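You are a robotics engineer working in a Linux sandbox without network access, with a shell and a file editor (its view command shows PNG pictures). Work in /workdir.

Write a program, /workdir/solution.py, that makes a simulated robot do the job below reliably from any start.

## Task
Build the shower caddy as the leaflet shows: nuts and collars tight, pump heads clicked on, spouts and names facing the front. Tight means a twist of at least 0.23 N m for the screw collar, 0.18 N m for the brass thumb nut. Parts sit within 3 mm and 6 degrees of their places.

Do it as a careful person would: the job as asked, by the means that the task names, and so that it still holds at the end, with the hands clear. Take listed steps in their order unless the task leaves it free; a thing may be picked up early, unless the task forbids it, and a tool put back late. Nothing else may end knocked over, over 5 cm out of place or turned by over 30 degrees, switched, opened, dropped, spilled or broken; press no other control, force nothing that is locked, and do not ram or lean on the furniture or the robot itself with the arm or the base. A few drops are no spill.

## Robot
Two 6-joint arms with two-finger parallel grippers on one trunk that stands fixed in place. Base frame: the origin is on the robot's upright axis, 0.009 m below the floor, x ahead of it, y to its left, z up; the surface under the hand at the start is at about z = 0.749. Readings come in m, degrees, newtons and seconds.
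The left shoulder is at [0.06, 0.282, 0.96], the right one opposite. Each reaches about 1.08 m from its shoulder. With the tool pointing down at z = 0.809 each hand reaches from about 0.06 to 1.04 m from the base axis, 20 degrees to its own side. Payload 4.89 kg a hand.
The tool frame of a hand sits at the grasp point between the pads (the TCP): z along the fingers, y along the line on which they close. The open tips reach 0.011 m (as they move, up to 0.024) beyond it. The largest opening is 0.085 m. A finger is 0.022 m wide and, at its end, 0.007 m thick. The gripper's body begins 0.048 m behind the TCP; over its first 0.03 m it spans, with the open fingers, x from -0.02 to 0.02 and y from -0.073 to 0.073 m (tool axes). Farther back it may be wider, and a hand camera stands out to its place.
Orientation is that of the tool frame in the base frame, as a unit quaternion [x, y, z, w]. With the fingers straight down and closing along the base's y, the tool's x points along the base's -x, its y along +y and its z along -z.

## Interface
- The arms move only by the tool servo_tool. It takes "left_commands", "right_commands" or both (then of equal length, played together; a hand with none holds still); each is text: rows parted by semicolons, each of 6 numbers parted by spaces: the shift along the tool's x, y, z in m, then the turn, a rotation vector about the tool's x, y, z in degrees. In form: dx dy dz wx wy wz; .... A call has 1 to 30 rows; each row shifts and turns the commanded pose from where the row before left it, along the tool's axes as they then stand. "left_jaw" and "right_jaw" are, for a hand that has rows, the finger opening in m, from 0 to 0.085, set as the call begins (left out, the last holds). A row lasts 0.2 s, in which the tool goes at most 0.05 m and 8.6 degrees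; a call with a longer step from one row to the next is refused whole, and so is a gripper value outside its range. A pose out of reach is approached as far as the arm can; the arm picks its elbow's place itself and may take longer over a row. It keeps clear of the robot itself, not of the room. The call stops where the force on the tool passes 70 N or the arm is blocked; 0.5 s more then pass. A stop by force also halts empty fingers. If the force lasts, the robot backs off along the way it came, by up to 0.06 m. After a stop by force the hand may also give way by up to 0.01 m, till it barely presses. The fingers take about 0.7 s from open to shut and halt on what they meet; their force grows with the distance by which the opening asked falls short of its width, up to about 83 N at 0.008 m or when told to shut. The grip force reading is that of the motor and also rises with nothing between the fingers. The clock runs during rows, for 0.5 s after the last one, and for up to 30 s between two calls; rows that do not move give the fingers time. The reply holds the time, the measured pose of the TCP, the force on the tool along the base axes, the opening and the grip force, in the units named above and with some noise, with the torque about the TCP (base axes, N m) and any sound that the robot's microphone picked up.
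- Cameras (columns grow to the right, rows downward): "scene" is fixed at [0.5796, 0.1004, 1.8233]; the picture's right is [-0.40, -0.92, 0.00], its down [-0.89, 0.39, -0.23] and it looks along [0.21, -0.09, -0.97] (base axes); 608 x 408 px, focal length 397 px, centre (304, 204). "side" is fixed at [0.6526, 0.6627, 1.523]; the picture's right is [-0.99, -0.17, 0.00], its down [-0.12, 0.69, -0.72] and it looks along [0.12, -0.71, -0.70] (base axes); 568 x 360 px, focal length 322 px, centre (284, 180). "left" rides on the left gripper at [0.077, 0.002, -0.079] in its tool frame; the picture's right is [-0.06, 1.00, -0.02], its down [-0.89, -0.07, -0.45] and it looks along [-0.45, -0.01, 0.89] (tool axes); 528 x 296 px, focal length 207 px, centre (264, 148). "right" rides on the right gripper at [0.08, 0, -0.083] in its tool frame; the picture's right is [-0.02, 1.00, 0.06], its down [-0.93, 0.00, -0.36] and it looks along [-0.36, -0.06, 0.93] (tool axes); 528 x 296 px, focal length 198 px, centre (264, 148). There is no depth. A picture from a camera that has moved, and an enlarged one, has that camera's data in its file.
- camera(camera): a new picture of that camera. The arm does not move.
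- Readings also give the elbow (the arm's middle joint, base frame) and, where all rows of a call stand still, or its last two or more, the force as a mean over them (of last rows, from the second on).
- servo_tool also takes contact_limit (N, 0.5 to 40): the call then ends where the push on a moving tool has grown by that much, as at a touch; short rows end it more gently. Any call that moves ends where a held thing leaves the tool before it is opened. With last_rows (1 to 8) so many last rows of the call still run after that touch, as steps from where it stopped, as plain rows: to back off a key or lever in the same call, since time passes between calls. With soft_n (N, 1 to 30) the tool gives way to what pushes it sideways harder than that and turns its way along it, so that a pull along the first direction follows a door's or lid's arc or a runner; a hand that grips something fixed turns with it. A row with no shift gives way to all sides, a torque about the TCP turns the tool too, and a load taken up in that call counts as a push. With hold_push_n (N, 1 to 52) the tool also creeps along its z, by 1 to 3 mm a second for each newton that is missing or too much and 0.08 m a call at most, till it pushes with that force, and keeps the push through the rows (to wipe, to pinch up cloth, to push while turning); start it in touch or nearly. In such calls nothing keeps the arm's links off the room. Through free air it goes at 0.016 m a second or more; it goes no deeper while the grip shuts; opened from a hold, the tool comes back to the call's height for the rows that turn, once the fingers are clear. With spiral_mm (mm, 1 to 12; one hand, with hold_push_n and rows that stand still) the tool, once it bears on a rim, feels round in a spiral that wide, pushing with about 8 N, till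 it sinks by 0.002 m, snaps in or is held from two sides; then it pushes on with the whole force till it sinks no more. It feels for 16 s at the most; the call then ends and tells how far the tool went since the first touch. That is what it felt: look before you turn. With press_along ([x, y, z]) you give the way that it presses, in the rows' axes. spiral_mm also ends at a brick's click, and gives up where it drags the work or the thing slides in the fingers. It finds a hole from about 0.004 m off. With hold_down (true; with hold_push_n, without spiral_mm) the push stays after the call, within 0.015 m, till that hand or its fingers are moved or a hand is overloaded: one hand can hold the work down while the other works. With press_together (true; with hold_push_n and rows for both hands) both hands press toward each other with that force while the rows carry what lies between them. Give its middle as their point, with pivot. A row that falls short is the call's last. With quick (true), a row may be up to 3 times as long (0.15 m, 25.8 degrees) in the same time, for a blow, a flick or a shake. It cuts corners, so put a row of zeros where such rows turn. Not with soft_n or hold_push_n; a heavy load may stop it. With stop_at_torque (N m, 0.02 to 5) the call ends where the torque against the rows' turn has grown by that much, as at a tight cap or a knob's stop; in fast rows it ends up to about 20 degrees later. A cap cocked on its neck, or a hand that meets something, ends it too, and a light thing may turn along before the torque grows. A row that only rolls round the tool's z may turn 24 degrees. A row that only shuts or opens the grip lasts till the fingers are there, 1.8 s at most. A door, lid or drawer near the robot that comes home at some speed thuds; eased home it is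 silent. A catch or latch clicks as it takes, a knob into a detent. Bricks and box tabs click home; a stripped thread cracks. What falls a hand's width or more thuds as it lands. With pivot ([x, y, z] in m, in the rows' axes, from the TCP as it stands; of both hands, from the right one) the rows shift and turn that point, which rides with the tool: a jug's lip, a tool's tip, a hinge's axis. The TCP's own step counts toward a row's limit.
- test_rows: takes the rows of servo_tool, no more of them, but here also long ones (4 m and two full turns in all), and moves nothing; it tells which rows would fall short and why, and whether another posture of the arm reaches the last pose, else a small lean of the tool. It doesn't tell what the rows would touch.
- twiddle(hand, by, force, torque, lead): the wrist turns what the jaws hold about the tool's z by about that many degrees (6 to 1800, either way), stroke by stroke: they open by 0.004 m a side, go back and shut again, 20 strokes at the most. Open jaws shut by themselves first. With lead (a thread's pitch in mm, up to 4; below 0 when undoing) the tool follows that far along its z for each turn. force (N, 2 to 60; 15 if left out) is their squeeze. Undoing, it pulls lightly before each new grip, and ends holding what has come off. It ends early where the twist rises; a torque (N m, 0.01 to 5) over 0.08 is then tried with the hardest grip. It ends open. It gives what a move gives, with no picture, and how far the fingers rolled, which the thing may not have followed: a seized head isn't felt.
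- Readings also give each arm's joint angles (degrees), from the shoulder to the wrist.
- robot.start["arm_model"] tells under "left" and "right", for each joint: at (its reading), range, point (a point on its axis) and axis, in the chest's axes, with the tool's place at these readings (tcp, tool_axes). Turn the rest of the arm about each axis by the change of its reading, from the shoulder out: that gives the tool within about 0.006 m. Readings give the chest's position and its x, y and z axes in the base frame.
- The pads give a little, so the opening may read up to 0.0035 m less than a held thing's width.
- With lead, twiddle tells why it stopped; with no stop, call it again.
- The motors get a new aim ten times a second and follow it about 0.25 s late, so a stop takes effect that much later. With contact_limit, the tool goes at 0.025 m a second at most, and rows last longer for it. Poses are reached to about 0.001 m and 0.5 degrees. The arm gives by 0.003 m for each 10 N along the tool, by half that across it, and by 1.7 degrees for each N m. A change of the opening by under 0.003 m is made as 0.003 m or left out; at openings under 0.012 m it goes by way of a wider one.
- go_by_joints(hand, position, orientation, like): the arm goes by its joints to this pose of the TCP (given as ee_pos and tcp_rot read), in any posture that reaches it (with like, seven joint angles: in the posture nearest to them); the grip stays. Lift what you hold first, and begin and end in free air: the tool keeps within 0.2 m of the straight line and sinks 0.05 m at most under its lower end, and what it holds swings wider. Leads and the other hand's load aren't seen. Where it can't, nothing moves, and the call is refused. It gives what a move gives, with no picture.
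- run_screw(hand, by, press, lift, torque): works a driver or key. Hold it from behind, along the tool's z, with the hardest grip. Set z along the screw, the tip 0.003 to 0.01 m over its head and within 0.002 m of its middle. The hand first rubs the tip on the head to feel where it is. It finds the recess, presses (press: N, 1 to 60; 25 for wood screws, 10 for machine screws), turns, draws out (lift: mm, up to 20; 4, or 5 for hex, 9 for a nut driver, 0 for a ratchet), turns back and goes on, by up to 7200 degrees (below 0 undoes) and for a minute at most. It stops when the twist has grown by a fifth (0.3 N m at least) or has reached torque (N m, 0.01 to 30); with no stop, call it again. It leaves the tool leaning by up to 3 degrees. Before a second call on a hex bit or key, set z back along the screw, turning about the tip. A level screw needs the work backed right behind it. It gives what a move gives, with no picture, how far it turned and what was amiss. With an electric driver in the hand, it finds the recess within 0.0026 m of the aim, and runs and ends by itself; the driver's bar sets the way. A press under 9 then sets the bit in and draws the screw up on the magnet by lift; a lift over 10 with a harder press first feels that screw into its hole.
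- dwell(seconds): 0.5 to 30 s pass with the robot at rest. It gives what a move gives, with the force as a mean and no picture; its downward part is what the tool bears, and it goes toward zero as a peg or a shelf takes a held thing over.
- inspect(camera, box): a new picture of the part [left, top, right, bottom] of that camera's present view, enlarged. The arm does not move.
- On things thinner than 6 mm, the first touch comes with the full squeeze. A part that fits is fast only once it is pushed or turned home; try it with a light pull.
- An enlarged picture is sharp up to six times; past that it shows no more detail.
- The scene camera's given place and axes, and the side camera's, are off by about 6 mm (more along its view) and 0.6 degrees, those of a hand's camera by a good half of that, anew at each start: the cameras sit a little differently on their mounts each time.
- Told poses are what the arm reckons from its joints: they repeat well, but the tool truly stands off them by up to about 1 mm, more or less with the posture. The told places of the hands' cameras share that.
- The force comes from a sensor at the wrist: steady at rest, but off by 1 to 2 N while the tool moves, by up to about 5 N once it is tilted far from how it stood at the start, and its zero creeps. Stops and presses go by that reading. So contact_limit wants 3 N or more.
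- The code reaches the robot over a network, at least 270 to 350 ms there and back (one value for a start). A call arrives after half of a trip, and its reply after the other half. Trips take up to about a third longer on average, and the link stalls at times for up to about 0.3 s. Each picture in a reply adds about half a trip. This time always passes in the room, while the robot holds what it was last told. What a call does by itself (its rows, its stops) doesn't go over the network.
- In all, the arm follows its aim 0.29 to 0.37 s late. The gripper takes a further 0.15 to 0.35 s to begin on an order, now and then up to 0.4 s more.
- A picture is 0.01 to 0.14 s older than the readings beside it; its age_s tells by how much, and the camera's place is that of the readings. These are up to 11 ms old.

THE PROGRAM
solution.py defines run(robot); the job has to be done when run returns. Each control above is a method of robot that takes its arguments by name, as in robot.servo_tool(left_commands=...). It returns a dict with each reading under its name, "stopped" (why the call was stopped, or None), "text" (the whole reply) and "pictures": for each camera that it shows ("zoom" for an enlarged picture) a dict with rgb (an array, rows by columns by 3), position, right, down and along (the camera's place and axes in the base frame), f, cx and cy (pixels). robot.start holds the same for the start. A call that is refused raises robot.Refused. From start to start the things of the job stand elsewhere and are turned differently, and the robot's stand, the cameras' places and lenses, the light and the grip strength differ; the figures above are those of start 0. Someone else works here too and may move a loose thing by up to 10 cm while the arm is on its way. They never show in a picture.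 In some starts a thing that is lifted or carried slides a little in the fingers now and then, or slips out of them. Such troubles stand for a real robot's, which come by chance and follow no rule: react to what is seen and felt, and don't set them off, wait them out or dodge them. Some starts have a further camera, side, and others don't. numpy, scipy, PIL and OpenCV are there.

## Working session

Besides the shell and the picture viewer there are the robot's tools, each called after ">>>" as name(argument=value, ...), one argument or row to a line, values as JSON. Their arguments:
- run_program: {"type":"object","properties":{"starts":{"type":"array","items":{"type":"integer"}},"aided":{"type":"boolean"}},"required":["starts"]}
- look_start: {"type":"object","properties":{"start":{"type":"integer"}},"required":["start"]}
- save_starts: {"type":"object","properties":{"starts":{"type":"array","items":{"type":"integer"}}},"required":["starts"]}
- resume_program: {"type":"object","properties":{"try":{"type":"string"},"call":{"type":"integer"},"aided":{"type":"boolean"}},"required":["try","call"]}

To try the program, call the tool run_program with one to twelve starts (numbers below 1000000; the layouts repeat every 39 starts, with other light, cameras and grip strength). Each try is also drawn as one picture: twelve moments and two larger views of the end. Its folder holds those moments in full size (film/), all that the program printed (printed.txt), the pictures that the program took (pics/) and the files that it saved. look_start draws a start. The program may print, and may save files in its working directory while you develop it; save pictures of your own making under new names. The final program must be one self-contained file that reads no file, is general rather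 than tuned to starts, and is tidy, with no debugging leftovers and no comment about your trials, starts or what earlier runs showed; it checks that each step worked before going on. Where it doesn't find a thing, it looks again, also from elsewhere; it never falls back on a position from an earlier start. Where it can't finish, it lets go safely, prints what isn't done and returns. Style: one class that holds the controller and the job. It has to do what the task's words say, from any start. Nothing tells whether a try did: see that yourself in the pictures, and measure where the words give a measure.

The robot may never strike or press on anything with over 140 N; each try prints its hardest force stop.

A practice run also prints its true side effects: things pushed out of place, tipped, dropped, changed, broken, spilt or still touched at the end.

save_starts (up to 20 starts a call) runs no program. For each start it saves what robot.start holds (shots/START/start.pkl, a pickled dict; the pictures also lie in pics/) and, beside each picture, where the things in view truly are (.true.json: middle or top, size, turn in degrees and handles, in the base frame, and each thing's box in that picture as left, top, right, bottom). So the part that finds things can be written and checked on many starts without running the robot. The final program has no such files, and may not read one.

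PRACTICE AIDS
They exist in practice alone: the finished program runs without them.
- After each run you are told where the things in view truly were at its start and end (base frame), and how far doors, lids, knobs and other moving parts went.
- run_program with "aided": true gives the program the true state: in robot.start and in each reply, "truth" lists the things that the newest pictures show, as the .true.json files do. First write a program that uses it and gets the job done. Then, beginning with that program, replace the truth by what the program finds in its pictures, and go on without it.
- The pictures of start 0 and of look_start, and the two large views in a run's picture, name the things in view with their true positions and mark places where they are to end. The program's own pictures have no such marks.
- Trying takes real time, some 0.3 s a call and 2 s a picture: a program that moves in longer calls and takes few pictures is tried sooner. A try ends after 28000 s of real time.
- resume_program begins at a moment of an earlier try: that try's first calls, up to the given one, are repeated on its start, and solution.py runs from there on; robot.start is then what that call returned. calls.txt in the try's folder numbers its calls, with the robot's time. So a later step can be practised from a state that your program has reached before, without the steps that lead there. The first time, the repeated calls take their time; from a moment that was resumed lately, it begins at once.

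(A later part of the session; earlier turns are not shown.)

```bash
cd /workdir; cat src/f_move.py
```

```text
    # ------------------------------------------------------------ moving

    def play(self, steps, jaw=None, **options):
        """Sends each hand its steps, one for each row. Returns whether a stop that was asked for ended them."""
        count = max(map(len, steps.values()))
        for first in range(0, count, 30):
            call = dict(options)
            for hand, each in steps.items():
                part = np.array([*each, *[STILL] * (count - len(each))][first:first + 30])
                rows = np.c_[part[:, :3, 3] / 1000, turn_between(STILL, part)]
                call[f"{hand}_commands"] = "; ".join(" ".join(f"{value:.6f}" for value in row) for row in rows)
                if jaw is not None:
                    call[f"{hand}_jaw"] = float(np.clip(jaw, 0, 85)) / 1000
            self.note(self.robot.servo_tool(**call))
            stopped = self.reading["stopped"]
            if self.held and "left the tool" in (stopped or ""):
                self.dropped()
            if stopped and not set(options) - {"quick"}:
                raise RuntimeError(stopped)
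            if stopped:
                return True
        return False

    def lead(self, hand, poses, rest=0, **options):
        """Leads a hand through the poses and lets it rest for some rows."""
        return self.play({hand: steps_along([self.tool(hand), *poses]) + [STILL] * rest}, **options)

    def steer(self, hand, goal, **options):
        self.lead(hand, eased(self.tool(hand), goal), **options)

    def feel(self, hand, goal, force=5, step=2.0):
        """Moves slowly to a pose. Returns whether a touch ended the move."""
        return self.lead(hand, straight(self.tool(hand), goal, step), contact_limit=force)

    def jaws(self, hand, opening):
        self.play({hand: [STILL]}, opening)

    def clearance(self, hand, opening, margin):
        """A function that tells how far the hand, with what it holds, could sink from each of some poses."""
        held = self.held if self.held and self.held.hand == hand else None
        chart = widened(relief(self.floor, self.others(held and held.thing)), margin)
        points = np.vstack([skin(finger_shape(opening), 8), HAND_SKIN]
                           + ([apply(held.offset, underside(held.thing.shape))] if held else []))
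        return lambda tools: np.minimum(headroom(chart, apply(tools, points)),
                                        headroom(chart, posture(hand, tools).underside))

    def outlook(self, hand, tool, opening, thing, pose):
        """The length of the edges of a thing in a pose that a hand's camera would see from a tool pose."""
        size = np.array(self.lens[hand]["rgb"].shape[1::-1])
        view = Record(pose=tool @ self.mount[hand], f=self.lens[hand]["f"], centre=size / 2, size=size)
        others = self.screens(thing, pose) + [(finger_shape(opening), tool)]
        others += [(self.held.thing.shape, tool @ self.held.offset)] if self.held else []
        spacing = thing.radius / 25 / pixel_size(view, apply(pose, Z * thing.corners[:, 2].max() / 2))
        return len(seen_edges(view, thing.shape, pose, others, spacing)) * thing.radius / 25

    def vantages(self, hand, home, opening, thing, pose):
        """Poses from which to look at a thing: the home pose last, after one beside it, or two if it shows little."""
        clearance, shares, choices = self.clearance(hand, opening, 8), np.linspace(0.15, 1, 12), []
        to_other_end = 60 * home[:3, 0] * (1, 1, 0) * (thing.name == "tray")
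        for shift in (60, -60, 40, -40, 100, -100):
            way = moved(home, np.outer(shares, shift * home[:3, 1] + to_other_end))
            rise = max(np.max((4 - clearance(way)) / shares), 0)
            tool = moved(way[-1], rise * Z)
            arm = posture(hand, tool)
            if rise < 50 and arm.span < FULL_SPAN + 6 and abs(arm.spin) < FULL_SPIN + 2:
                choices.append(Record(tool=tool, side=shift > 0, seen=self.outlook(hand, tool, opening, thing, pose),
                                      cost=rise + 0.7 * abs(abs(shift) - 60) + 0.01 * arm.span))
        at_home = self.outlook(hand, home, opening, thing, pose)
        most = max(1, at_home, *(choice.seen for choice in choices))
        choices.sort(key=lambda choice: choice.cost + 150 * max(0.6 - choice.seen / most, 0))
        second = [choice for choice in choices if choice.side != choices[0].side and choice.seen > 3 * at_home]
        return [choice.tool for choice in second[:1] + choices[:1]] + [home]

    def detours(self, start, goal):
        """Points to go by way of: none, or for a part, which is best carried low, some in front of the caddy."""
        if not self.held or self.held.thing is self.base:
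            return [()]
        start, front = start[:3, 3], -self.base.pose[:3, 1]
        gate = goal[:3, 3] + 80 * front
        abreast = start + max((gate - start) @ front, 0) * front
        return [(), (gate,), *((abreast + share * (gate - abreast), gate) for share in (0, 0.3, 0.6))]

    def path(self, hand, goal, opening):
        """Poses that take a hand, and what it holds, past all that is in the way and down to the goal."""
        start, clearance = self.tool(hand), self.clearance(hand, opening, 12)

        def room(tools):
            if self.held and self.held.hand == hand:
                return clearance(tools) - (30 if self.held.thing is self.base else 16)
            return np.minimum(clearance(tools) - 25, tools[:, 2, 3] - self.table - 170)

        way = min((route(hand, start, goal, room, via) for via in self.detours(start, goal)),
                  key=lambda way: way[:, 2, 3].max() + 0.3 * length(np.diff(way[:, :2, 3], axis=0)).sum())
        poses = eased(start, way[0])
        for a, b in zip(way, way[1:]):
            poses += straight(a, b, 48, 8.4)
        return poses + eased(way[-1], goal)

    def travel(self, hand, goal, jaw=None):
        """Takes a hand to a pose through free air, after the other hand has made way."""
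        for other in HANDS:
            if other != hand and length((self.tool(other) - station(other, *self.PARK))[:3, 3]) > 30:
                self.lead(other, self.path(other, station(other, *self.PARK), self.gap(other)))
        self.lead(hand, self.path(hand, goal, max(jaw or 0, self.gap(hand))), jaw=jaw)

    def lead_both(self, ways, jaw=None, **options):
        return self.play({hand: steps_along([self.tool(hand), *ways[hand]]) for hand in HANDS}, jaw, **options)

    def station_both(self, *place):
        self.lead_both({hand: self.path(hand, station(hand, *place), 85) for hand in HANDS}, 85)

    def let_go(self, hand, rise):
        """Opens the fingers a little and lifts the hand."""
        self.held = None
        self.jaws(hand, self.gap(hand) + self.RELEASE + 1)
        self.steer(hand, moved(self.tool(hand), rise * Z))

    # ------------------------------------------------------------ planning

    def charts(self, *but, planned=()):
        chart = relief(self.floor, [*self.others(*but), *planned])
        return {margin: widened(chart, margin) for margin in (2, 5, 10, 20)}

    def options(self, thing, pose, charts, slack):
        """For a thing in this pose: the cheapest grasp and its cost, by hand and family."""
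        if thing.name not in self.grasps:
            self.grasps[thing.name] = grasps(thing, self.scale)
        best = {}
        for width in {grasp.width for grasp in self.grasps[thing.name]}:
            group = [grasp for grasp in self.grasps[thing.name] if grasp.width == width]
            tools = self.off_table(pose @ np.array([grasp.pose for grasp in group]), width)
            for hand in HANDS:
                costs = strain(hand, tools, width + slack, charts, max(thing.kind.entry + 20, 40))
                for i in np.flatnonzero(np.isfinite(costs) & (abs(tools[:, 2, 1]) < 0.4)):
                    if costs[i] < best.get((hand, group[i].family), [np.inf])[0]:
                        best[hand, group[i].family] = (costs[i], group[i])
        return best

    def picks(self, thing, *ignored):
        """The ways to take a thing; where there is no other, with the fingers opened less than usual."""
        charts = self.charts(thing, *ignored)
        for thing.slack in (self.APPROACH, self.RELEASE - 2):
            found = self.options(thing, thing.pose, charts, thing.slack)
            if found:
                break
        return found

    def off_table(self, tools, width):
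        """Tool poses raised as far as it takes for the pads to clear the table."""
        corners = np.array([(x, side * (width / 2 + 14), tip(width)) for x in (11, -11) for side in (1, -1)])
        lowest = apply(tools, corners)[..., 2].min(-1)
        return moved(tools, np.multiply.outer(np.clip(self.table + 0.8 - lowest, 0, 6), Z))

    def clearings(self, thing, poses, near, planned=()):
        """Each of these poses over the origin, shifted to the nearest point where the table has room for the thing."""
        spots = np.mgrid[600:900:12, -600:601:12, :1].reshape(3, -1).T
        heights = relief(self.floor, [*self.others(thing), *planned]) - self.table
        low, tall, edge = (CELL * ndimage.distance_transform_edt(bare)
                           for bare in (heights < 1, heights < 60, heights > -1))
        lack = np.maximum(38 - np.min([low, tall - 45, 2.5 * edge], axis=0), 0)
        costs = [length(spots[:, :2] - near) + 30 * lack[cells(spots[:, None] + outline)].max(1)
                 for outline in apply(poses, skin(thing.shape, 16))]
        return list(moved(poses, spots[np.argmin(costs, axis=1)]))

    def stopover(self, thing, picks, places, planned=()):
        """A pose in which a thing can be put down to be taken anew, and the plan that gets it there."""
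        poses = [thing.pose @ about(Z, 180)] if self.racked(thing, thing.pose) else []
        for rest in self.resting(thing, True):
            steady = apply(rest, thing.corners)[:, 2].min() < self.table + 1 and not 0.2 < abs(rest[2, 2]) < 0.99
            turns = np.arange(0, 360 / (thing.kind.sides if abs(rest[2, 2]) > 0.99 else 1), 30)
            for y in (0, thing.pose[1, 3]) if steady else ():
                poses += self.clearings(thing, about(Z, turns) @ rest, (700, y), planned)
        charts = self.charts(thing, planned=planned)
        stops = [(pose, self.options(thing, pose, charts, self.APPROACH)) for pose in poses]
        for _ in range(3):
            legs = [(pose, pair(picks, there), pair(there, places)) for pose, there in stops]
            ways = [(first.cost + second.cost - 40 * self.racked(thing, pose) - 50 * pose[2, 2], pose, first)
                    for pose, first, second in legs if first and second]
            if ways:
                return min(ways, key=lambda way: way[0])[1:]
            places = {key: way for _, there in stops if pair(there, places) for key, way in there.items()}
        raise RuntimeError(f"no hand can bring the {thing.name} to its seat")

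    # ------------------------------------------------------------ taking and placing

    def hover(self, hand, home, opening, thing, reach):
        """Brings the open hand to a pose over a thing and measures the thing on arriving."""
        poses = self.vantages(hand, reachable(hand, home), opening, thing, thing.pose)
        self.travel(hand, poses[0], opening)
        self.fit(self.look_from(hand, poses, self.visible(thing), reach + 3), thing, reach)

    def reach_for(self, thing, plan):
        home = moved(thing.pose @ plan.pick.pose, np.clip(thing.radius, 40, 135) * Z)
        self.hover(plan.hand, home, plan.pick.width + thing.slack, thing, 14)

    def take(self, thing, plan):
        """Grips the thing that the hand hovers over."""
        hand, width, doubt = plan.hand, plan.pick.width, 2 * thing.astray
        goal = self.off_table(moved(thing.pose, -doubt * Z) @ plan.pick.pose, width)
        above = moved(goal, (self.tool(hand)[2, 3] - goal[2, 3]) * Z)
        self.lead(hand, straight(self.tool(hand), reachable(hand, above))
                  + eased(reachable(hand, above), moved(goal, 20 * Z)))
        if self.feel(hand, goal, 6, 4) and self.tool(hand)[2, 3] > goal[2, 3] + doubt + 2.5:
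            self.missed(thing, "the fingers met something beside it")
        if thing.name in self.LONG:
            self.fit([self.close_up(hand, self.visible(thing), 5)], thing, 3)
        asked = width - np.clip(thing.kind.force / self.strength + 0.5, 4, 12)
        self.jaws(hand, asked)
        if not -4.5 < self.gap(hand) - width < 2.5 or self.gap(hand) < 1.5:
            self.missed(thing, "it is not between the fingers")
        self.strength = self.reading[f"{hand}_gripper_force"] / np.clip(self.gap(hand) - asked, 3, 8)
        offset = inverse(self.tool(hand)) @ thing.pose
        nominal = inverse(plan.pick.pose)
        offset = moved(inverse(plan.place.pose), apply(offset - nominal, plan.pick.point) * (1, 0, 1))
        self.held = Record(thing=thing, hand=hand, offset=offset, point=plan.place.point, width=width,
                           origin=self.tool(hand) @ offset, misses=[])

    def missed(self, thing, reason):
        if thing.astray:
            self.lose(thing, thing.pose)
        raise RuntimeError(f"the {thing.name} was not gripped: {reason}")

    def carry(self, pose):
        self.travel(self.held.hand, pose @ inverse(self.held.offset))
        self.held.thing.pose = self.in_hand()

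    def in_hand(self):
        return self.tool(self.held.hand) @ self.held.offset

    def dropped(self):
        thing = self.held.thing
        self.lose(thing, self.in_hand())
        self.held = None
        raise RuntimeError(f"the {thing.name} has slipped out of the fingers")

    def check_grip(self, view):
        """Measures how the held thing sits in the fingers."""
        held, thing, tool = self.held, self.held.thing, self.tool(self.held.hand)
        give = min(self.gap(held.hand) / held.width, 1) if thing.name == "bottle" else 1
        squash = tool @ np.diag([1, give, 1, 1]) @ inverse(tool)
        pose, closing = squash @ self.in_hand(), tool[:3, 1]
        axes = np.array([np.cross(closing, pose[:3, 2]), closing, pose[:3, 2]]).T
        pivot, screens = apply(pose, held.point), self.screens(thing, pose)
        clear, found = refine([view], thing, pose, (0.7, 0.4, 0.3, 0.2, 0.7, 1), axes, pivot, screens)
        edge_on = thing.name == "name" and abs(unit(pivot - view.pose[:3, 3]) @ pose[:3, 1]) < 0.35
        if clear < 0.7 and not edge_on:
            swung = moved(pose, turn=np.outer(np.arange(-12, 13, 2), closing), pivot=pivot)
            sunk = np.vstack([moved(swung, -depth * Z) for depth in np.arange(0, thing.corners[:, 2].max() / 9, 4)])
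            _, guess = sweep(view, thing, sunk, 7, axes[:, 0], view.blockers + screens)
            better, slid = refine([view], thing, guess, (1, 1, 1, 0.3, 2, 3), axes, pivot, screens)
            needed = max(clear + 0.1 + 0.01 * length(turn_between(pose, slid)), 0.5)
            if better > needed and length(apply(slid, held.point) - pivot + 5 * Z) < 13:
                clear, found = better, slid
        if clear > 0.3:
            held.offset = inverse(squash @ tool) @ found
        elif self.gap(held.hand) < held.width - 3.5:
            self.dropped()

    def put_down(self, pose):
        """Stands the held thing on the table, or back in its rack."""
        hand, thing = self.held.hand, self.held.thing
        entry = thing.kind.entry * self.scale if pose[2, 3] > self.table + 3 and pose[2, 2] > 0.9 else 0
        self.carry(moved(pose, (entry + 10) * Z))
        view = self.close_up(hand, apply(self.in_hand(), thing.corners), 15)
        self.check_grip(view)
        if self.racked(thing, pose):
            _, pose = refine([view], self.new_thing("groove"), pose, (0.01, 1.5, 0.01, 0.01, 0.01, 1), pose[:3, :3],
                             others=[(thing.shape, self.in_hand()), *self.screens(thing, pose)[:-1]])
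            if not self.seek(pose):
                return self.put_down(*self.clearings(thing, frame([self.table * Z], heading(pose) * Z), pose[:2, 3]))
        else:
            self.steer(hand, moved(pose, (entry + 4) * Z) @ inverse(self.held.offset))
            self.feel(hand, moved(pose, -Z) @ inverse(self.held.offset), 3)
        thing.pose, thing.astray = pose, pose[2, 2] < 0.99
        self.let_go(hand, 40)

    def line_up(self, step):
        """Carries the held thing over its seat and measures both there."""
        hand, thing, host = self.held.hand, self.held.thing, self.host(step)
        entry = thing.kind.entry * self.scale
        above = moved(self.seat(step), (entry + 10) * Z)
        poses = self.vantages(hand, above @ inverse(self.held.offset), self.gap(hand), host, host.pose)
        self.travel(hand, poses[0])
        mouth = apply(moved(above, -32 * Z), thing.corners * (1, 1, 0))
        views = self.look_from(hand, poses, np.vstack([mouth, apply(above, thing.corners)]), 14)
        self.check_grip(views[0])
        for view in views:
            view.blockers.append((thing.shape, view.tool @ self.held.offset))
        views = [view for view in views
                 if len(seen_edges(view, host.shape, host.pose, view.blockers + self.screens(host, host.pose))) > 60]
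        if views:
            self.fit(views, host, 6)

    def lower(self, hand, goal, kind):
        """Lowers the held thing until it is borne, not just rubbed. Returns whether it is in its seat then."""
        target, push = moved(goal, -Z), kind.push
        for _ in range(5):
            before = self.tool(hand)[2, 3]
            self.feel(hand, target, push, 2 if kind.entry < 50 else 4)
            above = self.tool(hand)[2, 3] - goal[2, 3]
            if above < kind.seated:
                return True
            if push > kind.push and before - self.tool(hand)[2, 3] < 1.5:
                break
            target, push = moved(self.tool(hand), -(above + 1) * Z), kind.push + 4
        return False

    def seek(self, seat):
        """Lowers the held thing into a seat. Where it catches, it is lifted and tried at the likeliest spot left.

        A spot is two shifts and the shift of the thing's ends by a turn, each in units of its play.
        """
        held, hand, kind = self.held, self.held.hand, self.held.thing.kind
        goal, turns, axes = seat @ inverse(held.offset), 2.4 * (kind.doubt[2] > 0), seat[:3, :2]
        units = kind.play * np.array([1, 1, np.degrees(1 / held.thing.corners[:, 0].max())])
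        spots = np.moveaxis(np.mgrid[-4.8:5:0.4, -4.8:5:0.4, -turns:turns + 0.1:0.4], 0, -1)
        self.steer(hand, moved(goal, (kind.entry * self.scale + 3) * Z))
        aim, held.thing.pose = goal, seat
        for _ in range(10):
            if self.lower(hand, aim, kind):
                return True
            held.misses.append(self.tool(hand))
            chance = np.exp(-0.5 * length(spots / (kind.doubt + 1e-9)) ** 2)
            for tool in held.misses:
                tried = (*(tool @ held.offset - seat)[:3, 3] @ axes, turn_between(goal, tool)[2] * (turns > 0))
                chance *= 1 - 0.9 * np.exp(-length(spots - tried / units) ** 4)
            *shift, turn = units * spots.reshape(-1, 3)[ndimage.gaussian_filter(chance, 1.3).argmax()]
            aim, height = moved(goal, axes @ shift, turn * Z, seat[:3, 3]), self.tool(hand)[2, 3] - goal[2, 3]
            self.lead(hand, [moved(self.tool(hand), 2 * Z), moved(aim, (height + 2) * Z)])
        return False

    def insert(self, step):
        """Sets the held thing into its seat, lets go and looks whether it is there."""
        hand, thing = self.held.hand, self.held.thing
        for _ in range(3):
            self.line_up(step)
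            if self.seek(self.seat(step)):
                break
        else:
            raise RuntimeError(f"the {thing.name} does not go in")
        thing.pose, thing.seat, thing.astray = self.seat(step), step, False
        if thing.name == "head" and self.press(hand):
            self.fasten(thing)
        self.let_go(hand, 40)
        self.confirm(hand, thing)

    def host(self, step):
        """The thing that guides a step's part into its seat."""
        place = apply(self.base.pose, self.scale * step.place)
        return min((thing for thing in self.known(step.host) if thing.seat or thing is self.base),
                   key=lambda thing: length(thing.pose[:2, 3] - place[:2]))

    def seat(self, step):
        """The pose in which a step's part is let go."""
        pose, host = self.base.pose @ frame(self.scale * step.place), self.host(step)
        if host is not self.base:
            pose[:3, 3] = apply(host.pose, self.scale * (step.place - host.seat.place))
        return pose

    def confirm(self, hand, thing):
        """Checks by sight that a thing sits where it is meant to; if not, it counts as loose again."""
        meant, step = thing.pose, thing.seat
        try:
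            view = self.locate(hand, thing, 5)
            if thing.name == "name":
                thing.pose = self.lettered(view, thing)
            off = apply(thing.pose, thing.middle) - apply(meant, thing.middle)
            turn = turn_between(meant, thing.pose) * (1, 1, thing.kind.sides < ROUND)
            if length(off * (1, 1, 0.6)) > 3 or length(turn) > 4.5:
                raise RuntimeError(f"the {thing.name} sits askew")
        except RuntimeError:
            thing.seat, thing.astray = (step, False) if thing.fast else (None, True)
            raise

    # ------------------------------------------------------------ screwing and pressing

    def fast_pose(self, thing):
        """Where a seated thing is once it is screwed or pressed home."""
        return moved(self.seat(thing.seat), -thing.seat.sink * self.scale * Z)

    def fasten(self, thing):
        thing.pose, thing.fast = self.fast_pose(thing), True

    def stroke_plan(self, thing):
        """The hand, and the tool poses 10 degrees apart, of the handiest clockwise stroke round a thing."""
        charts, turns, choices = self.charts(thing), about(Z, -10 * np.arange(72)), []
        for grasp in self.grasps[thing.name]:
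            for hand in HANDS if grasp.closing == 0 and grasp.hold is thing.kind.grips[0] else ():
                tools = turns @ grasp.pose
                placed = self.fast_pose(thing) @ tools
                costs = strain(hand, placed, grasp.width + self.RELEASE, charts, 30)
                runs, count = ndimage.label(np.isfinite(costs))
                choices += [(np.mean(costs[runs == run]) + grasp.cost + 900 / np.sum(runs == run), hand, grasp,
                             tools[runs == run][:31]) for run in range(1, count + 1) if np.sum(runs == run) > 3]
        if not choices:
            raise RuntimeError(f"no hand can turn the {thing.name}")
        return min(choices, key=lambda choice: choice[0])[1:]

    def swing(self, hand, axis, angle, pace, sink=0.0):
        """Poses that take a hand clockwise round an upright axis."""
        shares = np.linspace(0, 1, int(abs(angle) / pace) + 2)[:, None]
        return list(moved(self.tool(hand), -sink * shares * Z, -angle * shares * Z, axis)[1:])

    def tighten(self, hand, axis, jaw, torque, angle):
        """Grips anew and turns bit by bit, by the angle at most. Returns whether the twist has passed the torque."""
        self.play({hand: [STILL] * 3}, self.gap(hand) + self.RELEASE)
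        slack, twists = self.twist(hand), [0.0]
        self.jaws(hand, jaw)
        for count in range(int(angle / 3)):
            self.lead(hand, self.swing(hand, axis, 3, 2))
            twists.append(self.twist(hand) - slack)
            if min(twists[-2:]) > torque + 0.07 or (twists[-1] > torque + 0.22 and twists[-2] > 0.1):
                return True
            if count > 3 and max(twists) < 0.05:
                break
        return False

    def screw(self, thing):
        """Runs a nut or collar down its thread stroke by stroke and tightens it."""
        step = thing.seat
        hand, grasp, arc = self.stroke_plan(thing)
        opening, span, pitch = grasp.width + self.RELEASE, 10 * (len(arc) - 1), step.pitch / 360
        facing = heading(self.base.pose) * Z
        self.hover(hand, frame(thing.pose[:3, 3] + 30 * Z, facing) @ arc[0], opening, thing, 5)
        axis = thing.pose[:3, 3]
        first, depth = frame(axis, facing) @ arc[0], axis[2] - self.fast_pose(thing)[2, 3]

        def swung():
            return (heading(first @ inverse(self.tool(hand))) + 20) % 360 - 20

        sunk, squeeze, firmness, tight = 0.0, np.clip(25 / self.strength, 3.5, 8), 26, False
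        self.steer(hand, moved(first, 12 * Z))
        self.feel(hand, first, 8, 4)
        for _ in range(int(1.7 * step.sink / pitch / span) + 3):
            stroke = moved(np.array(self.swing(hand, axis, span, 8.4 if grasp.tilt else 23, pitch * span)), -Z)
            snug = self.lead(hand, [self.tool(hand)] * 2 + list(stroke), jaw=grasp.width - squeeze,
                             stop_at_torque=0.12 + 0.006 * abs(grasp.tilt))
            squeeze = np.clip(squeeze * firmness / max(self.reading[f"{hand}_gripper_force"], 10), 3, 9)
            if snug and span - swung() > 30:
                before = swung()
                tight = self.tighten(hand, axis, grasp.width - squeeze, step.torque, min(span - before, 45))
                firmness *= 1.3 if swung() - before > 25 else 1
            if tight or firmness > 60:
                break
            sunk = min(sunk + pitch * swung(), depth)
            back = [self.tool(hand)] * 2 + self.swing(hand, axis, -swung(), 14 if grasp.tilt else 25)
            self.lead(hand, back + [moved(first, -sunk * Z)], jaw=opening, quick=True)
        self.let_go(hand, 30)
        thing.pose = moved(thing.pose, -(depth if tight else sunk) * Z)
        self.locate(hand, thing, 5)
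        self.follow_caddy(hand, axis)
        if not tight or thing.pose[2, 3] > self.fast_pose(thing)[2, 3] + 2.8:
            raise RuntimeError(f"the {thing.name} does not get tight")
        self.fasten(thing)

    def follow_caddy(self, hand, pivot):
        """Looks from higher up whether the caddy has turned along."""
        landmark = self.landmark()
        above = frame(apply(landmark.pose, landmark.middle) * (1, 1, 0) + (0, 0, self.table + 260))
        self.travel(hand, reachable(hand, above @ about(Y, -10) @ DOWN))
        self.find_caddy([self.close_up(hand, self.visible(landmark), 40)], pivot)

    def press(self, hand):
        """Presses straight down until something snaps, then eases off. Returns whether it snapped."""
        start, rest, snapped = self.tool(hand), self.force(hand)[2], False
        for _ in range(14):
            load, drift = self.force(hand)[2] - rest, (self.tool(hand) - start)[:3, 3]
            if snapped or load > 57 or drift[2] < -20:
                break
            shift = -drift * (1, 1, 0) - np.clip(0.3 * (60 - load), 3.5, 9) * Z
            self.lead(hand, straight(self.tool(hand), moved(self.tool(hand), shift), 4))
            snapped = "snap" in self.reading["text"]
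        for _ in range(6):
            load = self.force(hand)[2] - rest
            if load > 4:
                self.lead(hand, straight(self.tool(hand), moved(self.tool(hand), 0.42 * load * Z), 8))
        return snapped

    def click_on(self, thing):
        """Presses a head that stands on its stem down with the shut fingertips."""
        top = thing.corners[:, 2].max() * Z
        ways = self.options(POINT, thing.pose @ frame(top - 20 * Z), self.charts(thing, *self.known("pump")), 0)
        plan = pair(ways, ways)
        if not plan:
            raise RuntimeError("no hand can press the head")
        on_top = frame(top) @ plan.pick.pose
        self.hover(plan.hand, moved(thing.pose @ on_top, 30 * Z), 0, thing, 5)
        self.steer(plan.hand, moved(thing.pose @ on_top, 6 * Z))
        self.feel(plan.hand, moved(thing.pose @ on_top, -6 * Z), 4)
        snapped = self.press(plan.hand)
        self.steer(plan.hand, moved(self.tool(plan.hand), 30 * Z))
        if not snapped:
            raise RuntimeError("the head does not click on")
        self.fasten(thing)
        self.confirm(plan.hand, thing)
```

```bash
cd /workdir; cat src/c_vision.py; cat dev/ex.py; cat dev/ld.py
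```

```text
# ---------------------------------------------------------------- pictures

def camera_pose(picture):
    axes = np.array([picture["right"], picture["down"], picture["along"]]).T
    return frame(1000 * np.asarray(picture["position"]), np.degrees(Rotation.from_matrix(axes).as_rotvec()))


def new_view(camera, picture):
    """A picture with its camera data, its log colours and the direction of its edges at every pixel."""
    light = cv2.GaussianBlur((picture["rgb"].astype(np.float32) / 255) ** 2.2, (0, 0), 0.7)
    gx, gy = (cv2.Sobel(perceived(light), -1, i, 1 - i, scale=1 / 8) for i in (1, 0))
    xx, xy, yy = (cv2.GaussianBlur(g.sum(2), (0, 0), 0.8) for g in (gx * gx, gx * gy, gy * gy))
    noise = float(np.percentile((xx + yy)[::3, ::3], 30)) + 0.05
    r, g, b = np.moveaxis(np.log(255 * light ** (1 / 2.2) + 4), -1, 0)
    told = camera_pose(picture)
    return Record(camera=camera, light=light, tone=np.dstack([r - b, g - (r + b) / 2, (r + g + b) / 3]),
                  grain=np.dstack([xx - yy, 2 * xy]) / (xx + yy + 4 * noise)[..., None], noise=noise ** 0.5,
                  told=told, pose=told, f=picture["f"], centre=np.array([picture["cx"], picture["cy"]]) - 0.5,
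                  size=np.array(light.shape[1::-1]), tool=None, blockers=[], masks={}, heed=None)


def perceived(light):
    return 255 * (np.maximum(light, 0) + 0.001) ** 0.25


def shade(view, colour):
    """The pixels of a colour. Tones are redness and greenness relative to grey, brightness relative to the table."""
    if colour not in view.masks:
        red, green, bright = np.moveaxis(view.tone, -1, 0)
        redder, greener = red - view.wood[0], green - view.wood[1]
        grey = (red > 0.58 * view.blue[0]) & (red < 0.19) & (abs(green) < 0.085)
        blue = (abs(red - view.blue[0] - 0.02) < 0.13) & (abs(green - view.blue[1]) < 0.06)
        orange = (redder > 0.1) & (green < 0.38 * red - 0.17)
        view.masks = {name: mask.astype(np.uint8) for name, mask in {
            "table": blue & (abs(bright + 0.1) < 0.6),
            "light": grey & (bright > -0.15),
            "dark": (grey & (bright < 0.05)) | ((red < 0) & (abs(green) < 0.09) & (bright < -0.7)),
            "green": (green > 0.11) & (green > 0.55 * red),
            "pink": (green < -0.06) & (red > 0) & (redder < 0.08),
            "orange": orange,
            "brass": orange | ((red > 0.2) & (greener > 0.035 - 0.13 * abs(redder)) & (green < 0.7 * red)),
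            "wood": (red > 0.13) & (abs(redder) < 0.45) & (abs(greener - 0.2 * redder) < 0.12),
        }.items()}
    return view.masks[colour]


def commonest(tones, guess):
    """The middle of the cluster of tones that lies nearest to a guess."""
    for spread in (0.3, 0.2, 0.1):
        guess = np.median([guess, *tones[length((tones - guess) * (1.3, 2)) < spread]], axis=0)
    return guess


def heeding(view, heed):
    """A view in which the edges count only by this share at each pixel."""
    heed = np.float32(0.1 + 0.9 * heed)
    return Record(**dict(vars(view), grain=view.grain * heed[..., None],
                         heed=heed if view.heed is None else heed * view.heed))


def focused(view, thing, pose):
    """A near view of a name plate with those edges played down that do not border on its colour."""
    size = thing.radius / pixel_size(view, pose[:3, 3])
    if thing.name != "name" or size < 55 or shade(view, thing.colour).sum() < 0.04 * size ** 2:
        return view
    return heeding(view, cv2.dilate(shade(view, thing.colour), np.ones((7, 7))))


def project(view, points, pose=None):
    pose = view.pose if pose is None else pose
    local = (points - pose[:3, 3]) @ pose[:3, :3]
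    return view.centre + view.f * local[..., :2] / np.maximum(local[..., 2:], 5)


def sight(view, pixel, through, normal=Z):
    """Where a pixel's ray meets the plane through a point."""
    ray = view.pose[:3, :3] @ np.r_[(pixel - view.centre) / view.f, 1]
    return view.pose[:3, 3] + ray * ((through - view.pose[:3, 3]) @ normal) / (ray @ normal)


def pixel_size(view, point):
    return max((point - view.pose[:3, 3]) @ view.pose[:3, 2], 60) / view.f


def within(view, pixels, margin=2):
    return np.all((pixels >= margin) & (pixels <= view.size - 1 - margin), axis=-1)


def sample(image, pixels, mode=cv2.INTER_LINEAR):
    grid = np.asarray(pixels, np.float32).reshape(len(pixels), -1, 2)
    values = cv2.remap(image, grid, None, mode, borderMode=cv2.BORDER_REPLICATE)
    return values.reshape(pixels.shape[:-1] + image.shape[2:])


def fill(canvas, outlines, value):
    """Paints the convex hull of each set of pixels."""
    for pixels in outlines:
        corners = np.round(16 * np.clip(pixels, -9000, 9000)).astype(np.int32)
        cv2.fillConvexPoly(canvas, cv2.convexHull(corners), value, shift=4)
    return canvas


def seen_edges(view, shape, pose, others=(), spacing=4):
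    """The edges of a shape, in its own frame, that neither it nor the other (shape, pose) pairs hide."""
    eye = view.pose[:3, 3]
    middle = apply(pose, Z * shape[:, 5].max() / 2)
    found = edges(shape, apply(inverse(pose), eye), max(spacing * pixel_size(view, middle), 0.4))
    found = found[within(view, project(view, apply(pose, found[:, :3])))]
    for body, place in [(shape, pose), *others]:
        back = inverse(place)
        found = found[~hidden(body, apply(back @ pose, found[:, :3]), apply(back, eye))]
    return found


def edge_pixels(view, found, pose, camera=None):
    """Where edge points fall in a view, and their normals there."""
    pixels = project(view, apply(pose, found[:, :3]), camera)
    along = unit(project(view, apply(pose, found[:, :3] + 0.1 * found[:, 3:]), camera) - pixels)
    return pixels, along[..., ::-1] * (-1, 1)


def doubled(normals):
    return np.stack([normals[..., 0] ** 2 - normals[..., 1] ** 2, 2 * normals[..., 0] * normals[..., 1]], axis=-1)


def support(view, found, poses):
    """From 0 to 1, for one pose or each of several: how well the picture shows these edges."""
    if len(found) < 12:
        return 0.0
    pixels, normals = edge_pixels(view, found, poses)
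    return ((sample(view.grain, pixels) * doubled(normals)).sum(-1) * within(view, pixels)).mean(-1)


def nearest_edges(view, pixels, normals, spread):
    """How far along its normal the picture's edge lies from each pixel, and how clear that edge is."""
    offsets = np.arange(-2.5 * spread - 1, 2.5 * spread + 1.01, 0.25)
    lines = pixels[:, None] + offsets[:, None] * normals[:, None]
    beside = (normals[:, ::-1] * (-1.5, 1.5))[:, None]
    profile = sum(sample(view.light, lines + k * beside, cv2.INTER_CUBIC) for k in (-1, 0, 1)) / 3
    slope, contrast = (length(ndimage.gaussian_filter1d(p, 2, axis=1, order=1))
                       for p in (profile, 4 * perceived(profile) / view.noise))
    if view.heed is not None:
        contrast *= sample(view.heed, lines) ** 2
    peaks = (slope == ndimage.maximum_filter1d(slope, 15, axis=1)) & (contrast > 1.5)
    score = (peaks * contrast ** 0.7 * np.exp(-0.5 * (offsets / spread) ** 2))[:, 1:-1]
    best, rows = score.argmax(1) + 1, np.arange(len(pixels))
    before, peak, after = (slope[rows, best + k] for k in (-1, 0, 1))
    between = np.clip(0.5 * (before - after) / np.minimum(before - 2 * peak + after, -1e-12), -1, 1)
    return offsets[best] + 0.25 * between, score.any(1) * np.minimum(contrast[rows, best] / 6, 1)


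def adjust(sightings, place, sigmas, spreads):
    """Fits parameters with these prior sigmas to the (view, edges) sightings.

    place(x) gives, for each sighting, the pose of its edges and the pose of its camera.
    """
    sigmas = np.asarray(sigmas, float)
    x = np.zeros(len(sigmas))

    def pixels_at(values):
        return np.vstack([project(view, apply(pose, found[:, :3]), camera)
                          for (view, found), (pose, camera) in zip(sightings, place(values * sigmas))])

    start = pixels_at(x)
    motion = np.stack([100 * (pixels_at(step) - start) for step in 0.01 * np.eye(len(x))], axis=-1)
    for spread in spreads:
        misses, normals, weights = [], [], []
        for (view, found), (pose, camera) in zip(sightings, place(x * sigmas)):
            pixels, across = edge_pixels(view, found, pose, camera)
            miss, clear = nearest_edges(view, pixels, across, spread)
            misses.append(miss)
            normals.append(across)
            weights.append(clear * min(1, 40 / len(clear)))
        misses, weights = np.concatenate(misses), np.concatenate(weights)
        slopes = (motion * np.vstack(normals)[..., None]).sum(1)
        step = np.zeros(len(x))
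        for _ in range(6):
            trust = weights / (1 + ((misses - slopes @ step) / (0.5 * spread)) ** 2) / spread ** 2
            step = np.linalg.solve((slopes.T * trust) @ slopes + np.eye(len(x)), slopes.T @ (trust * misses) - x)
        x += step
    return x * sigmas


def silhouette(view, thing, pose):
    return [project(view, apply(pose, hull)) for hull in thing.hulls]


def sweep(view, thing, poses, reach, normal=Z, others=()):
    """Slides the thing, in each of the poses, over the picture. Returns the best score and pose."""
    view, size = focused(view, thing, poses[0]), pixel_size(view, apply(poses[0], thing.middle))
    cell = max(1.0, np.clip(reach / 8, thing.radius / 120, thing.radius / 20) / size)
    colour = shade(view, thing.colour).astype(np.float32) - shade(view, "table")
    evidence = cv2.resize(np.dstack([view.grain * max(1, 0.6 * cell), colour]).astype(np.float32), None,
                          fx=1 / cell, fy=1 / cell, interpolation=cv2.INTER_AREA)
    span = int(reach / size / cell) + 1
    evidence = np.pad(cv2.GaussianBlur(evidence, (0, 0), 0.7), ((span, span + 2), (span, span + 2), (0, 0)))
    best = (-1.0, poses[0])
    for pose in poses:
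        found = seen_edges(view, thing.shape, pose, others, 2 * cell)
        if len(found) < 12:
            continue
        pixels, normals = edge_pixels(view, found, pose)
        cells = ((pixels + 0.5) / cell).astype(int)
        low, high = cells.min(0), cells.max(0) + 1
        lines = np.zeros((*(high - low)[::-1], 2), np.float32)
        np.add.at(lines, tuple((cells - low).T[::-1]), doubled(normals) / len(cells))
        area = fill(np.zeros(lines.shape[:2], np.float32),
                    [(outline + 0.5) / cell - 0.5 - low for outline in silhouette(view, thing, pose)], 1)
        area *= fill(np.zeros_like(area), [(pixels + 0.5) / cell - 0.5 - low], 1)
        template = np.dstack([lines, 0.5 * area / max(area.sum(), 1)]).astype(np.float32)
        window = evidence[low[1]:high[1] + 2 * span, low[0]:high[0] + 2 * span]
        _, score, _, where = cv2.minMaxLoc(cv2.matchTemplate(window, template, cv2.TM_CCORR))
        if score > best[0]:
            anchor = apply(pose, found[:, :3].mean(0))
            there = sight(view, project(view, anchor) + (np.array(where) - span) * cell, anchor, normal)
            best = (score, moved(pose, there - anchor))
    return best


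def refine(views, thing, pose, sigmas, axes=np.eye(3), pivot=None, others=()):
    """Fits the thing's edges to the views, free by sigmas along and about the axes. Returns support and pose."""
    pivot = apply(pose, thing.middle) if pivot is None else pivot
    views = [focused(view, thing, pose) for view in views]
    for spreads in ((4, 3, 2, 2), (1.5, 1, 1, 0.7)):
        sightings = [(view, seen_edges(view, thing.shape, pose, [*view.blockers, *others])) for view in views]
        sightings = [(view, found) for view, found in sightings if len(found) >= 12]
        if not sightings:
            return 0.0, pose

        def place(x, start=pose, count=len(sightings)):
            grown = frame(thing.middle) @ np.diag([1 + x[6]] * 3 + [1]) @ frame(-thing.middle)
            return [(moved(start, axes @ x[:3], axes @ x[3:6], pivot) @ grown, None)] * count

        pose = place(np.r_[adjust(sightings, place, (*sigmas, 0.01 if len(views) > 1 else 0.003), spreads)[:6], 0])[0][0]
    return np.average([support(view, found, pose) for view, found in sightings],
                      weights=[len(found) for _, found in sightings]), pose


def weakest(views, thing, pose, others):
    """The support of the thing's edges in that direction in which they have the least."""
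    shown, expected = np.zeros((2, 2)), np.eye(2)
    for view in views:
        pixels, normals = edge_pixels(view, seen_edges(view, thing.shape, pose, [*view.blockers, *others]), pose)
        if len(pixels):
            shown += normals.T * (sample(view.grain, pixels) * doubled(normals)).sum(1) @ normals
            expected += normals.T @ normals
    return np.linalg.eigvals(inverse(expected) @ shown).real.min()


def coverage(view, thing, pose, others):
    """The share of what a view shows of a thing that has its colour."""
    area = fill(np.zeros(view.size[::-1], np.uint8), silhouette(view, thing, pose), 1)
    pixels = np.argwhere(area)[::area.sum() // 600 + 1, ::-1]
    depth = min(pixel_size(view, corner) for corner in apply(pose, (thing.corners[::7] + thing.middle) / 2))
    points = depth * np.c_[pixels - view.centre, np.full(len(pixels), view.f)]
    shown = np.ones(len(pixels), bool)
    for shape, place in [*view.blockers, *others]:
        back = inverse(place) @ view.pose
        shown &= ~hidden(shape, apply(back, points), back[:3, 3])
    return shade(view, thing.colour)[tuple(pixels[shown].T[::-1])].sum() / max(shown.sum(), 0.4 * len(shown), 1)


def pad_edges(opening):
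    """The clearest edges of the two finger pads, in the tool's frame."""
    lines = [((11, 1.6, -35), (11, 1.6, -5)), ((11, 6.65, -35), (11, 6.65, -5)), ((11, 2, -37.5), (11, 6.5, -37.5)),
             ((-11, 0, -30), (-11, 0, -5)), ((-7, 0, 0), (7, 0, 0))]
    return np.vstack([trace((np.array(line) + (0, opening / 2, tip(opening))) * (1, side, 1), 1)
                      for line in lines for side in (1, -1)])
# offline close examination of recorded EXAM views: ex.py cols run:n,n ...
from dr import *
import multiprocessing as mp
def exam(a):
    r,n=a; e=dict(events(r,'EXAM'))[n]; name=e.split()[1]; num=re.findall(r'-?\d+\.?\d*',e); pos=np.array(num[:3],float); h,t=map(float,num[3:5])
    ns=[int(k) for k in re.search(r'\[([\d, ]+)\]$',e.strip())[1].split(',')]
    ms=[moment(r,k) for k in ns]; c=ms[0][0]; views=[m[1] for m in ms]
    g=[g for g in c.missing() if any(t.name==name for t in g)][0]
    for x in g: x.astray=True
    th=[x for x in g if x.name==name][0]; rough=frame(pos,h*Z)@about(X,t*(t>35)); c.peer_at=lambda *a:views; t0=time.process_time()
    got,fit=c.examine(th,rough,g); s='%s:%d %s %.0fs '%(r,n,name,time.process_time()-t0)
    if got:
        got.pose=fit.pose; c.things.append(got); p=c.picks(got)
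        s+='-> %s %.2f %s tilt %.0f weakest %.2f picks %d %s'%(got.name,fit.clear,apply(fit.pose,got.middle).round(0),np.degrees(np.arccos(fit.pose[2,2])),weakest(views,got,fit.pose,c.screens(got,fit.pose)),len(p),sorted({round(g.hold.width) for _,g in p.values()}))
    return s,crop(views[0],apply(fit.pose if got else rough,th.middle),max(th.radius,th.corners[:,2].max()/2)*1.1+15,[(got,fit.pose)] if got else [],330,'%s:%d'%(r,n))
if __name__=='__main__':
    jobs=[(a.split(':')[0],int(n)) for a in sys.argv[2:] for n in a.split(':')[1].split(',')]; ims=[]
    for s,im in mp.Pool(2).imap(exam,jobs): print(s,flush=True); ims.append(im)
    tiles(ims,int(sys.argv[1]))
import os; os.environ['OMP_NUM_THREADS']=os.environ['OPENBLAS_NUM_THREADS']='1'
import json,glob,sys,re,pickle,time
sys.path.insert(0,'/workdir/dev')
_src=''.join(open(f).read() for f in sorted(glob.glob('/workdir/src/*.py'))); open('/tmp/all.py','w').write(_src); exec(compile(_src,'/tmp/all.py','exec')); cv2.setNumThreads(0)
from truth import truth,start
from mont import mont
np.set_printoptions(precision=2,suppress=True,linewidth=170)
def pic(f):
    j=json.load(open(f[:-3]+'json')); j['rgb']=cv2.imread(f)[...,::-1].copy(); return j
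def stitched(fs):
    p=[pic(f) for f in fs]; a=[q['rgb'] for q in p]
    return dict(p[0],rgb=np.vstack([np.hstack(a[:2]),np.hstack(a[2:])]))
def toolpose(r,h): return frame(1000*np.array(r[h+'_ee_pos']),Rotation.from_quat(r[h+'_tcp_rot']).as_rotvec(degrees=True))
def mount(i,h): s=start(i); return inverse(toolpose(s,h))@camera_pose(s['pictures'][h])
def survey_pics(i):
    fs=sorted(glob.glob(f'/workdir/runs/012_start{i}/pics/*zoom.png'))
    return [(c,stitched(fs[4*k:4*k+4])) for k,c in enumerate(['left','right']*3+['scene'])]
def show(v,sets,k=1.,gam=.42):
    im=cv2.resize((255*v.light[...,::-1]**gam).clip(0,255).astype('u1'),None,fx=k,fy=k,interpolation=cv2.INTER_CUBIC)
    for P,c in zip(sets,itertools.cycle([(0,0,255),(0,255,0),(255,0,255),(0,255,255)])):
        for u in project(v,P):
            if abs(u).max()<3000: cv2.circle(im,tuple(np.round(((u+.5)*k-.5)*16).astype(int)),10,c,-1,cv2.LINE_AA,4)
    return im
def rundir(r): return '/workdir/runs/'+r.replace('_','_start',1)
def zooms(r):
    d=rundir(r); ns=[int(l.split()[0]) for l in open(d+'/calls.txt') if 'inspect' in l]
    return dict(zip(ns,sorted(glob.glob(d+'/pics/*zoom.png'),key=lambda f:int(f.split('/')[-1].split('_')[0]))))
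def state(r,tag):
    c=CaddyBuilder(Record(start=start(int(r.split('_')[1])%39))); d=rundir(r); c.floor=pickle.load(open(d+'/ov/first.pkl','rb'))['floor']
    vars(c).update(pickle.load(open(d+'/ov/%s.pkl'%('%04d'%tag if isinstance(tag,int) else tag),'rb')))
    if not isinstance(c.lost,list): c.lost=[] if c.lost is None else [Record(name='',spot=c.lost)]
    for t in c.things: vars(t).update({k:v for k,v in vars(c.new_thing(t.name,t.colour)).items() if k not in ('pose','seat','checked','fast','astray') or not hasattr(t,k)})
    if not isinstance(c.cast['scene'],Record):
        f=d+'/ov/cast.pkl'
        if not os.path.exists(f): c.cast={}; first_views(r,c); pickle.dump((c.cast,c.wood),open(f,'wb'))
        c.cast,c.wood=pickle.load(open(f,'rb'))
    return c
def moment(r,n):
    """builder state and view of close-up call n"""
    c=state(r,n); p=pic(zooms(r)[n]); h=min(HANDS,key=lambda h:length(c.tool(h)[:3,3]-camera_pose(p)[:3,3]))
    return c,c.develop(h,p)
def events(r,pat): return [(int(m[0]),m[1]) for m in re.findall(r'#(\d+) (%s.*)'%pat,open(rundir(r)+'/log.txt').read())]
def over(v,items,k=1.5,txt=''):
    im=show(v,[apply(P,seen_edges(v,t.shape,P,v.blockers+o,5)[:,:3]) for t,P,o in items],k); cv2.putText(im,txt,(4,20),0,.7,(0,255,255),2); return im
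def first_views(r,c):
    fs=list(zooms(r).values())[:28]; ps=[(cam,stitched(fs[4*k:4*k+4])) for k,cam in enumerate(['left','right']*3+['scene'])]
    return [c.develop(*p) for p in ps[-1:]+ps[:-1]]
def review_views(r,n):
    """state before the review that began after call n, and its survey"""
    c=state(r,'pre%04d'%n); z=zooms(r); fs=[z[k] for k in sorted(z) if k>n][:28]
    for h in HANDS: c.reading[h+'_finger_gap']=.085
    ps=[(cam,stitched(fs[4*k:4*k+4])) for k,cam in enumerate(['left','right']*3+['scene'])]
    return c,[c.develop(*p) for p in ps[-1:]+ps[:-1]]
def crop(v,point,half,items=(),out=330,txt=''):
    u=project(v,np.array(point,float)); h=half/pixel_size(v,np.array(point,float)); k=out/2/h
    M=np.array([[k,0,out/2-k*u[0]],[0,k,out/2-k*u[1]]]); im=cv2.warpAffine((255*v.light[...,::-1]**.45).clip(0,255).astype('u1'),M,(out,out),flags=cv2.INTER_CUBIC)
    for (t,P),col in zip(items,itertools.cycle([(0,0,255),(0,200,0),(255,0,255)])):
        for q in project(v,apply(P,seen_edges(v,t.shape,P,v.blockers,4/k*1.2)[:,:3]))@M[:,:2].T+M[:,2]: cv2.circle(im,tuple(np.round(q*16).astype(int)),8,col,-1,cv2.LINE_AA,4)
    cv2.putText(im,txt,(4,16),0,.5,(0,255,255),1); return im
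```

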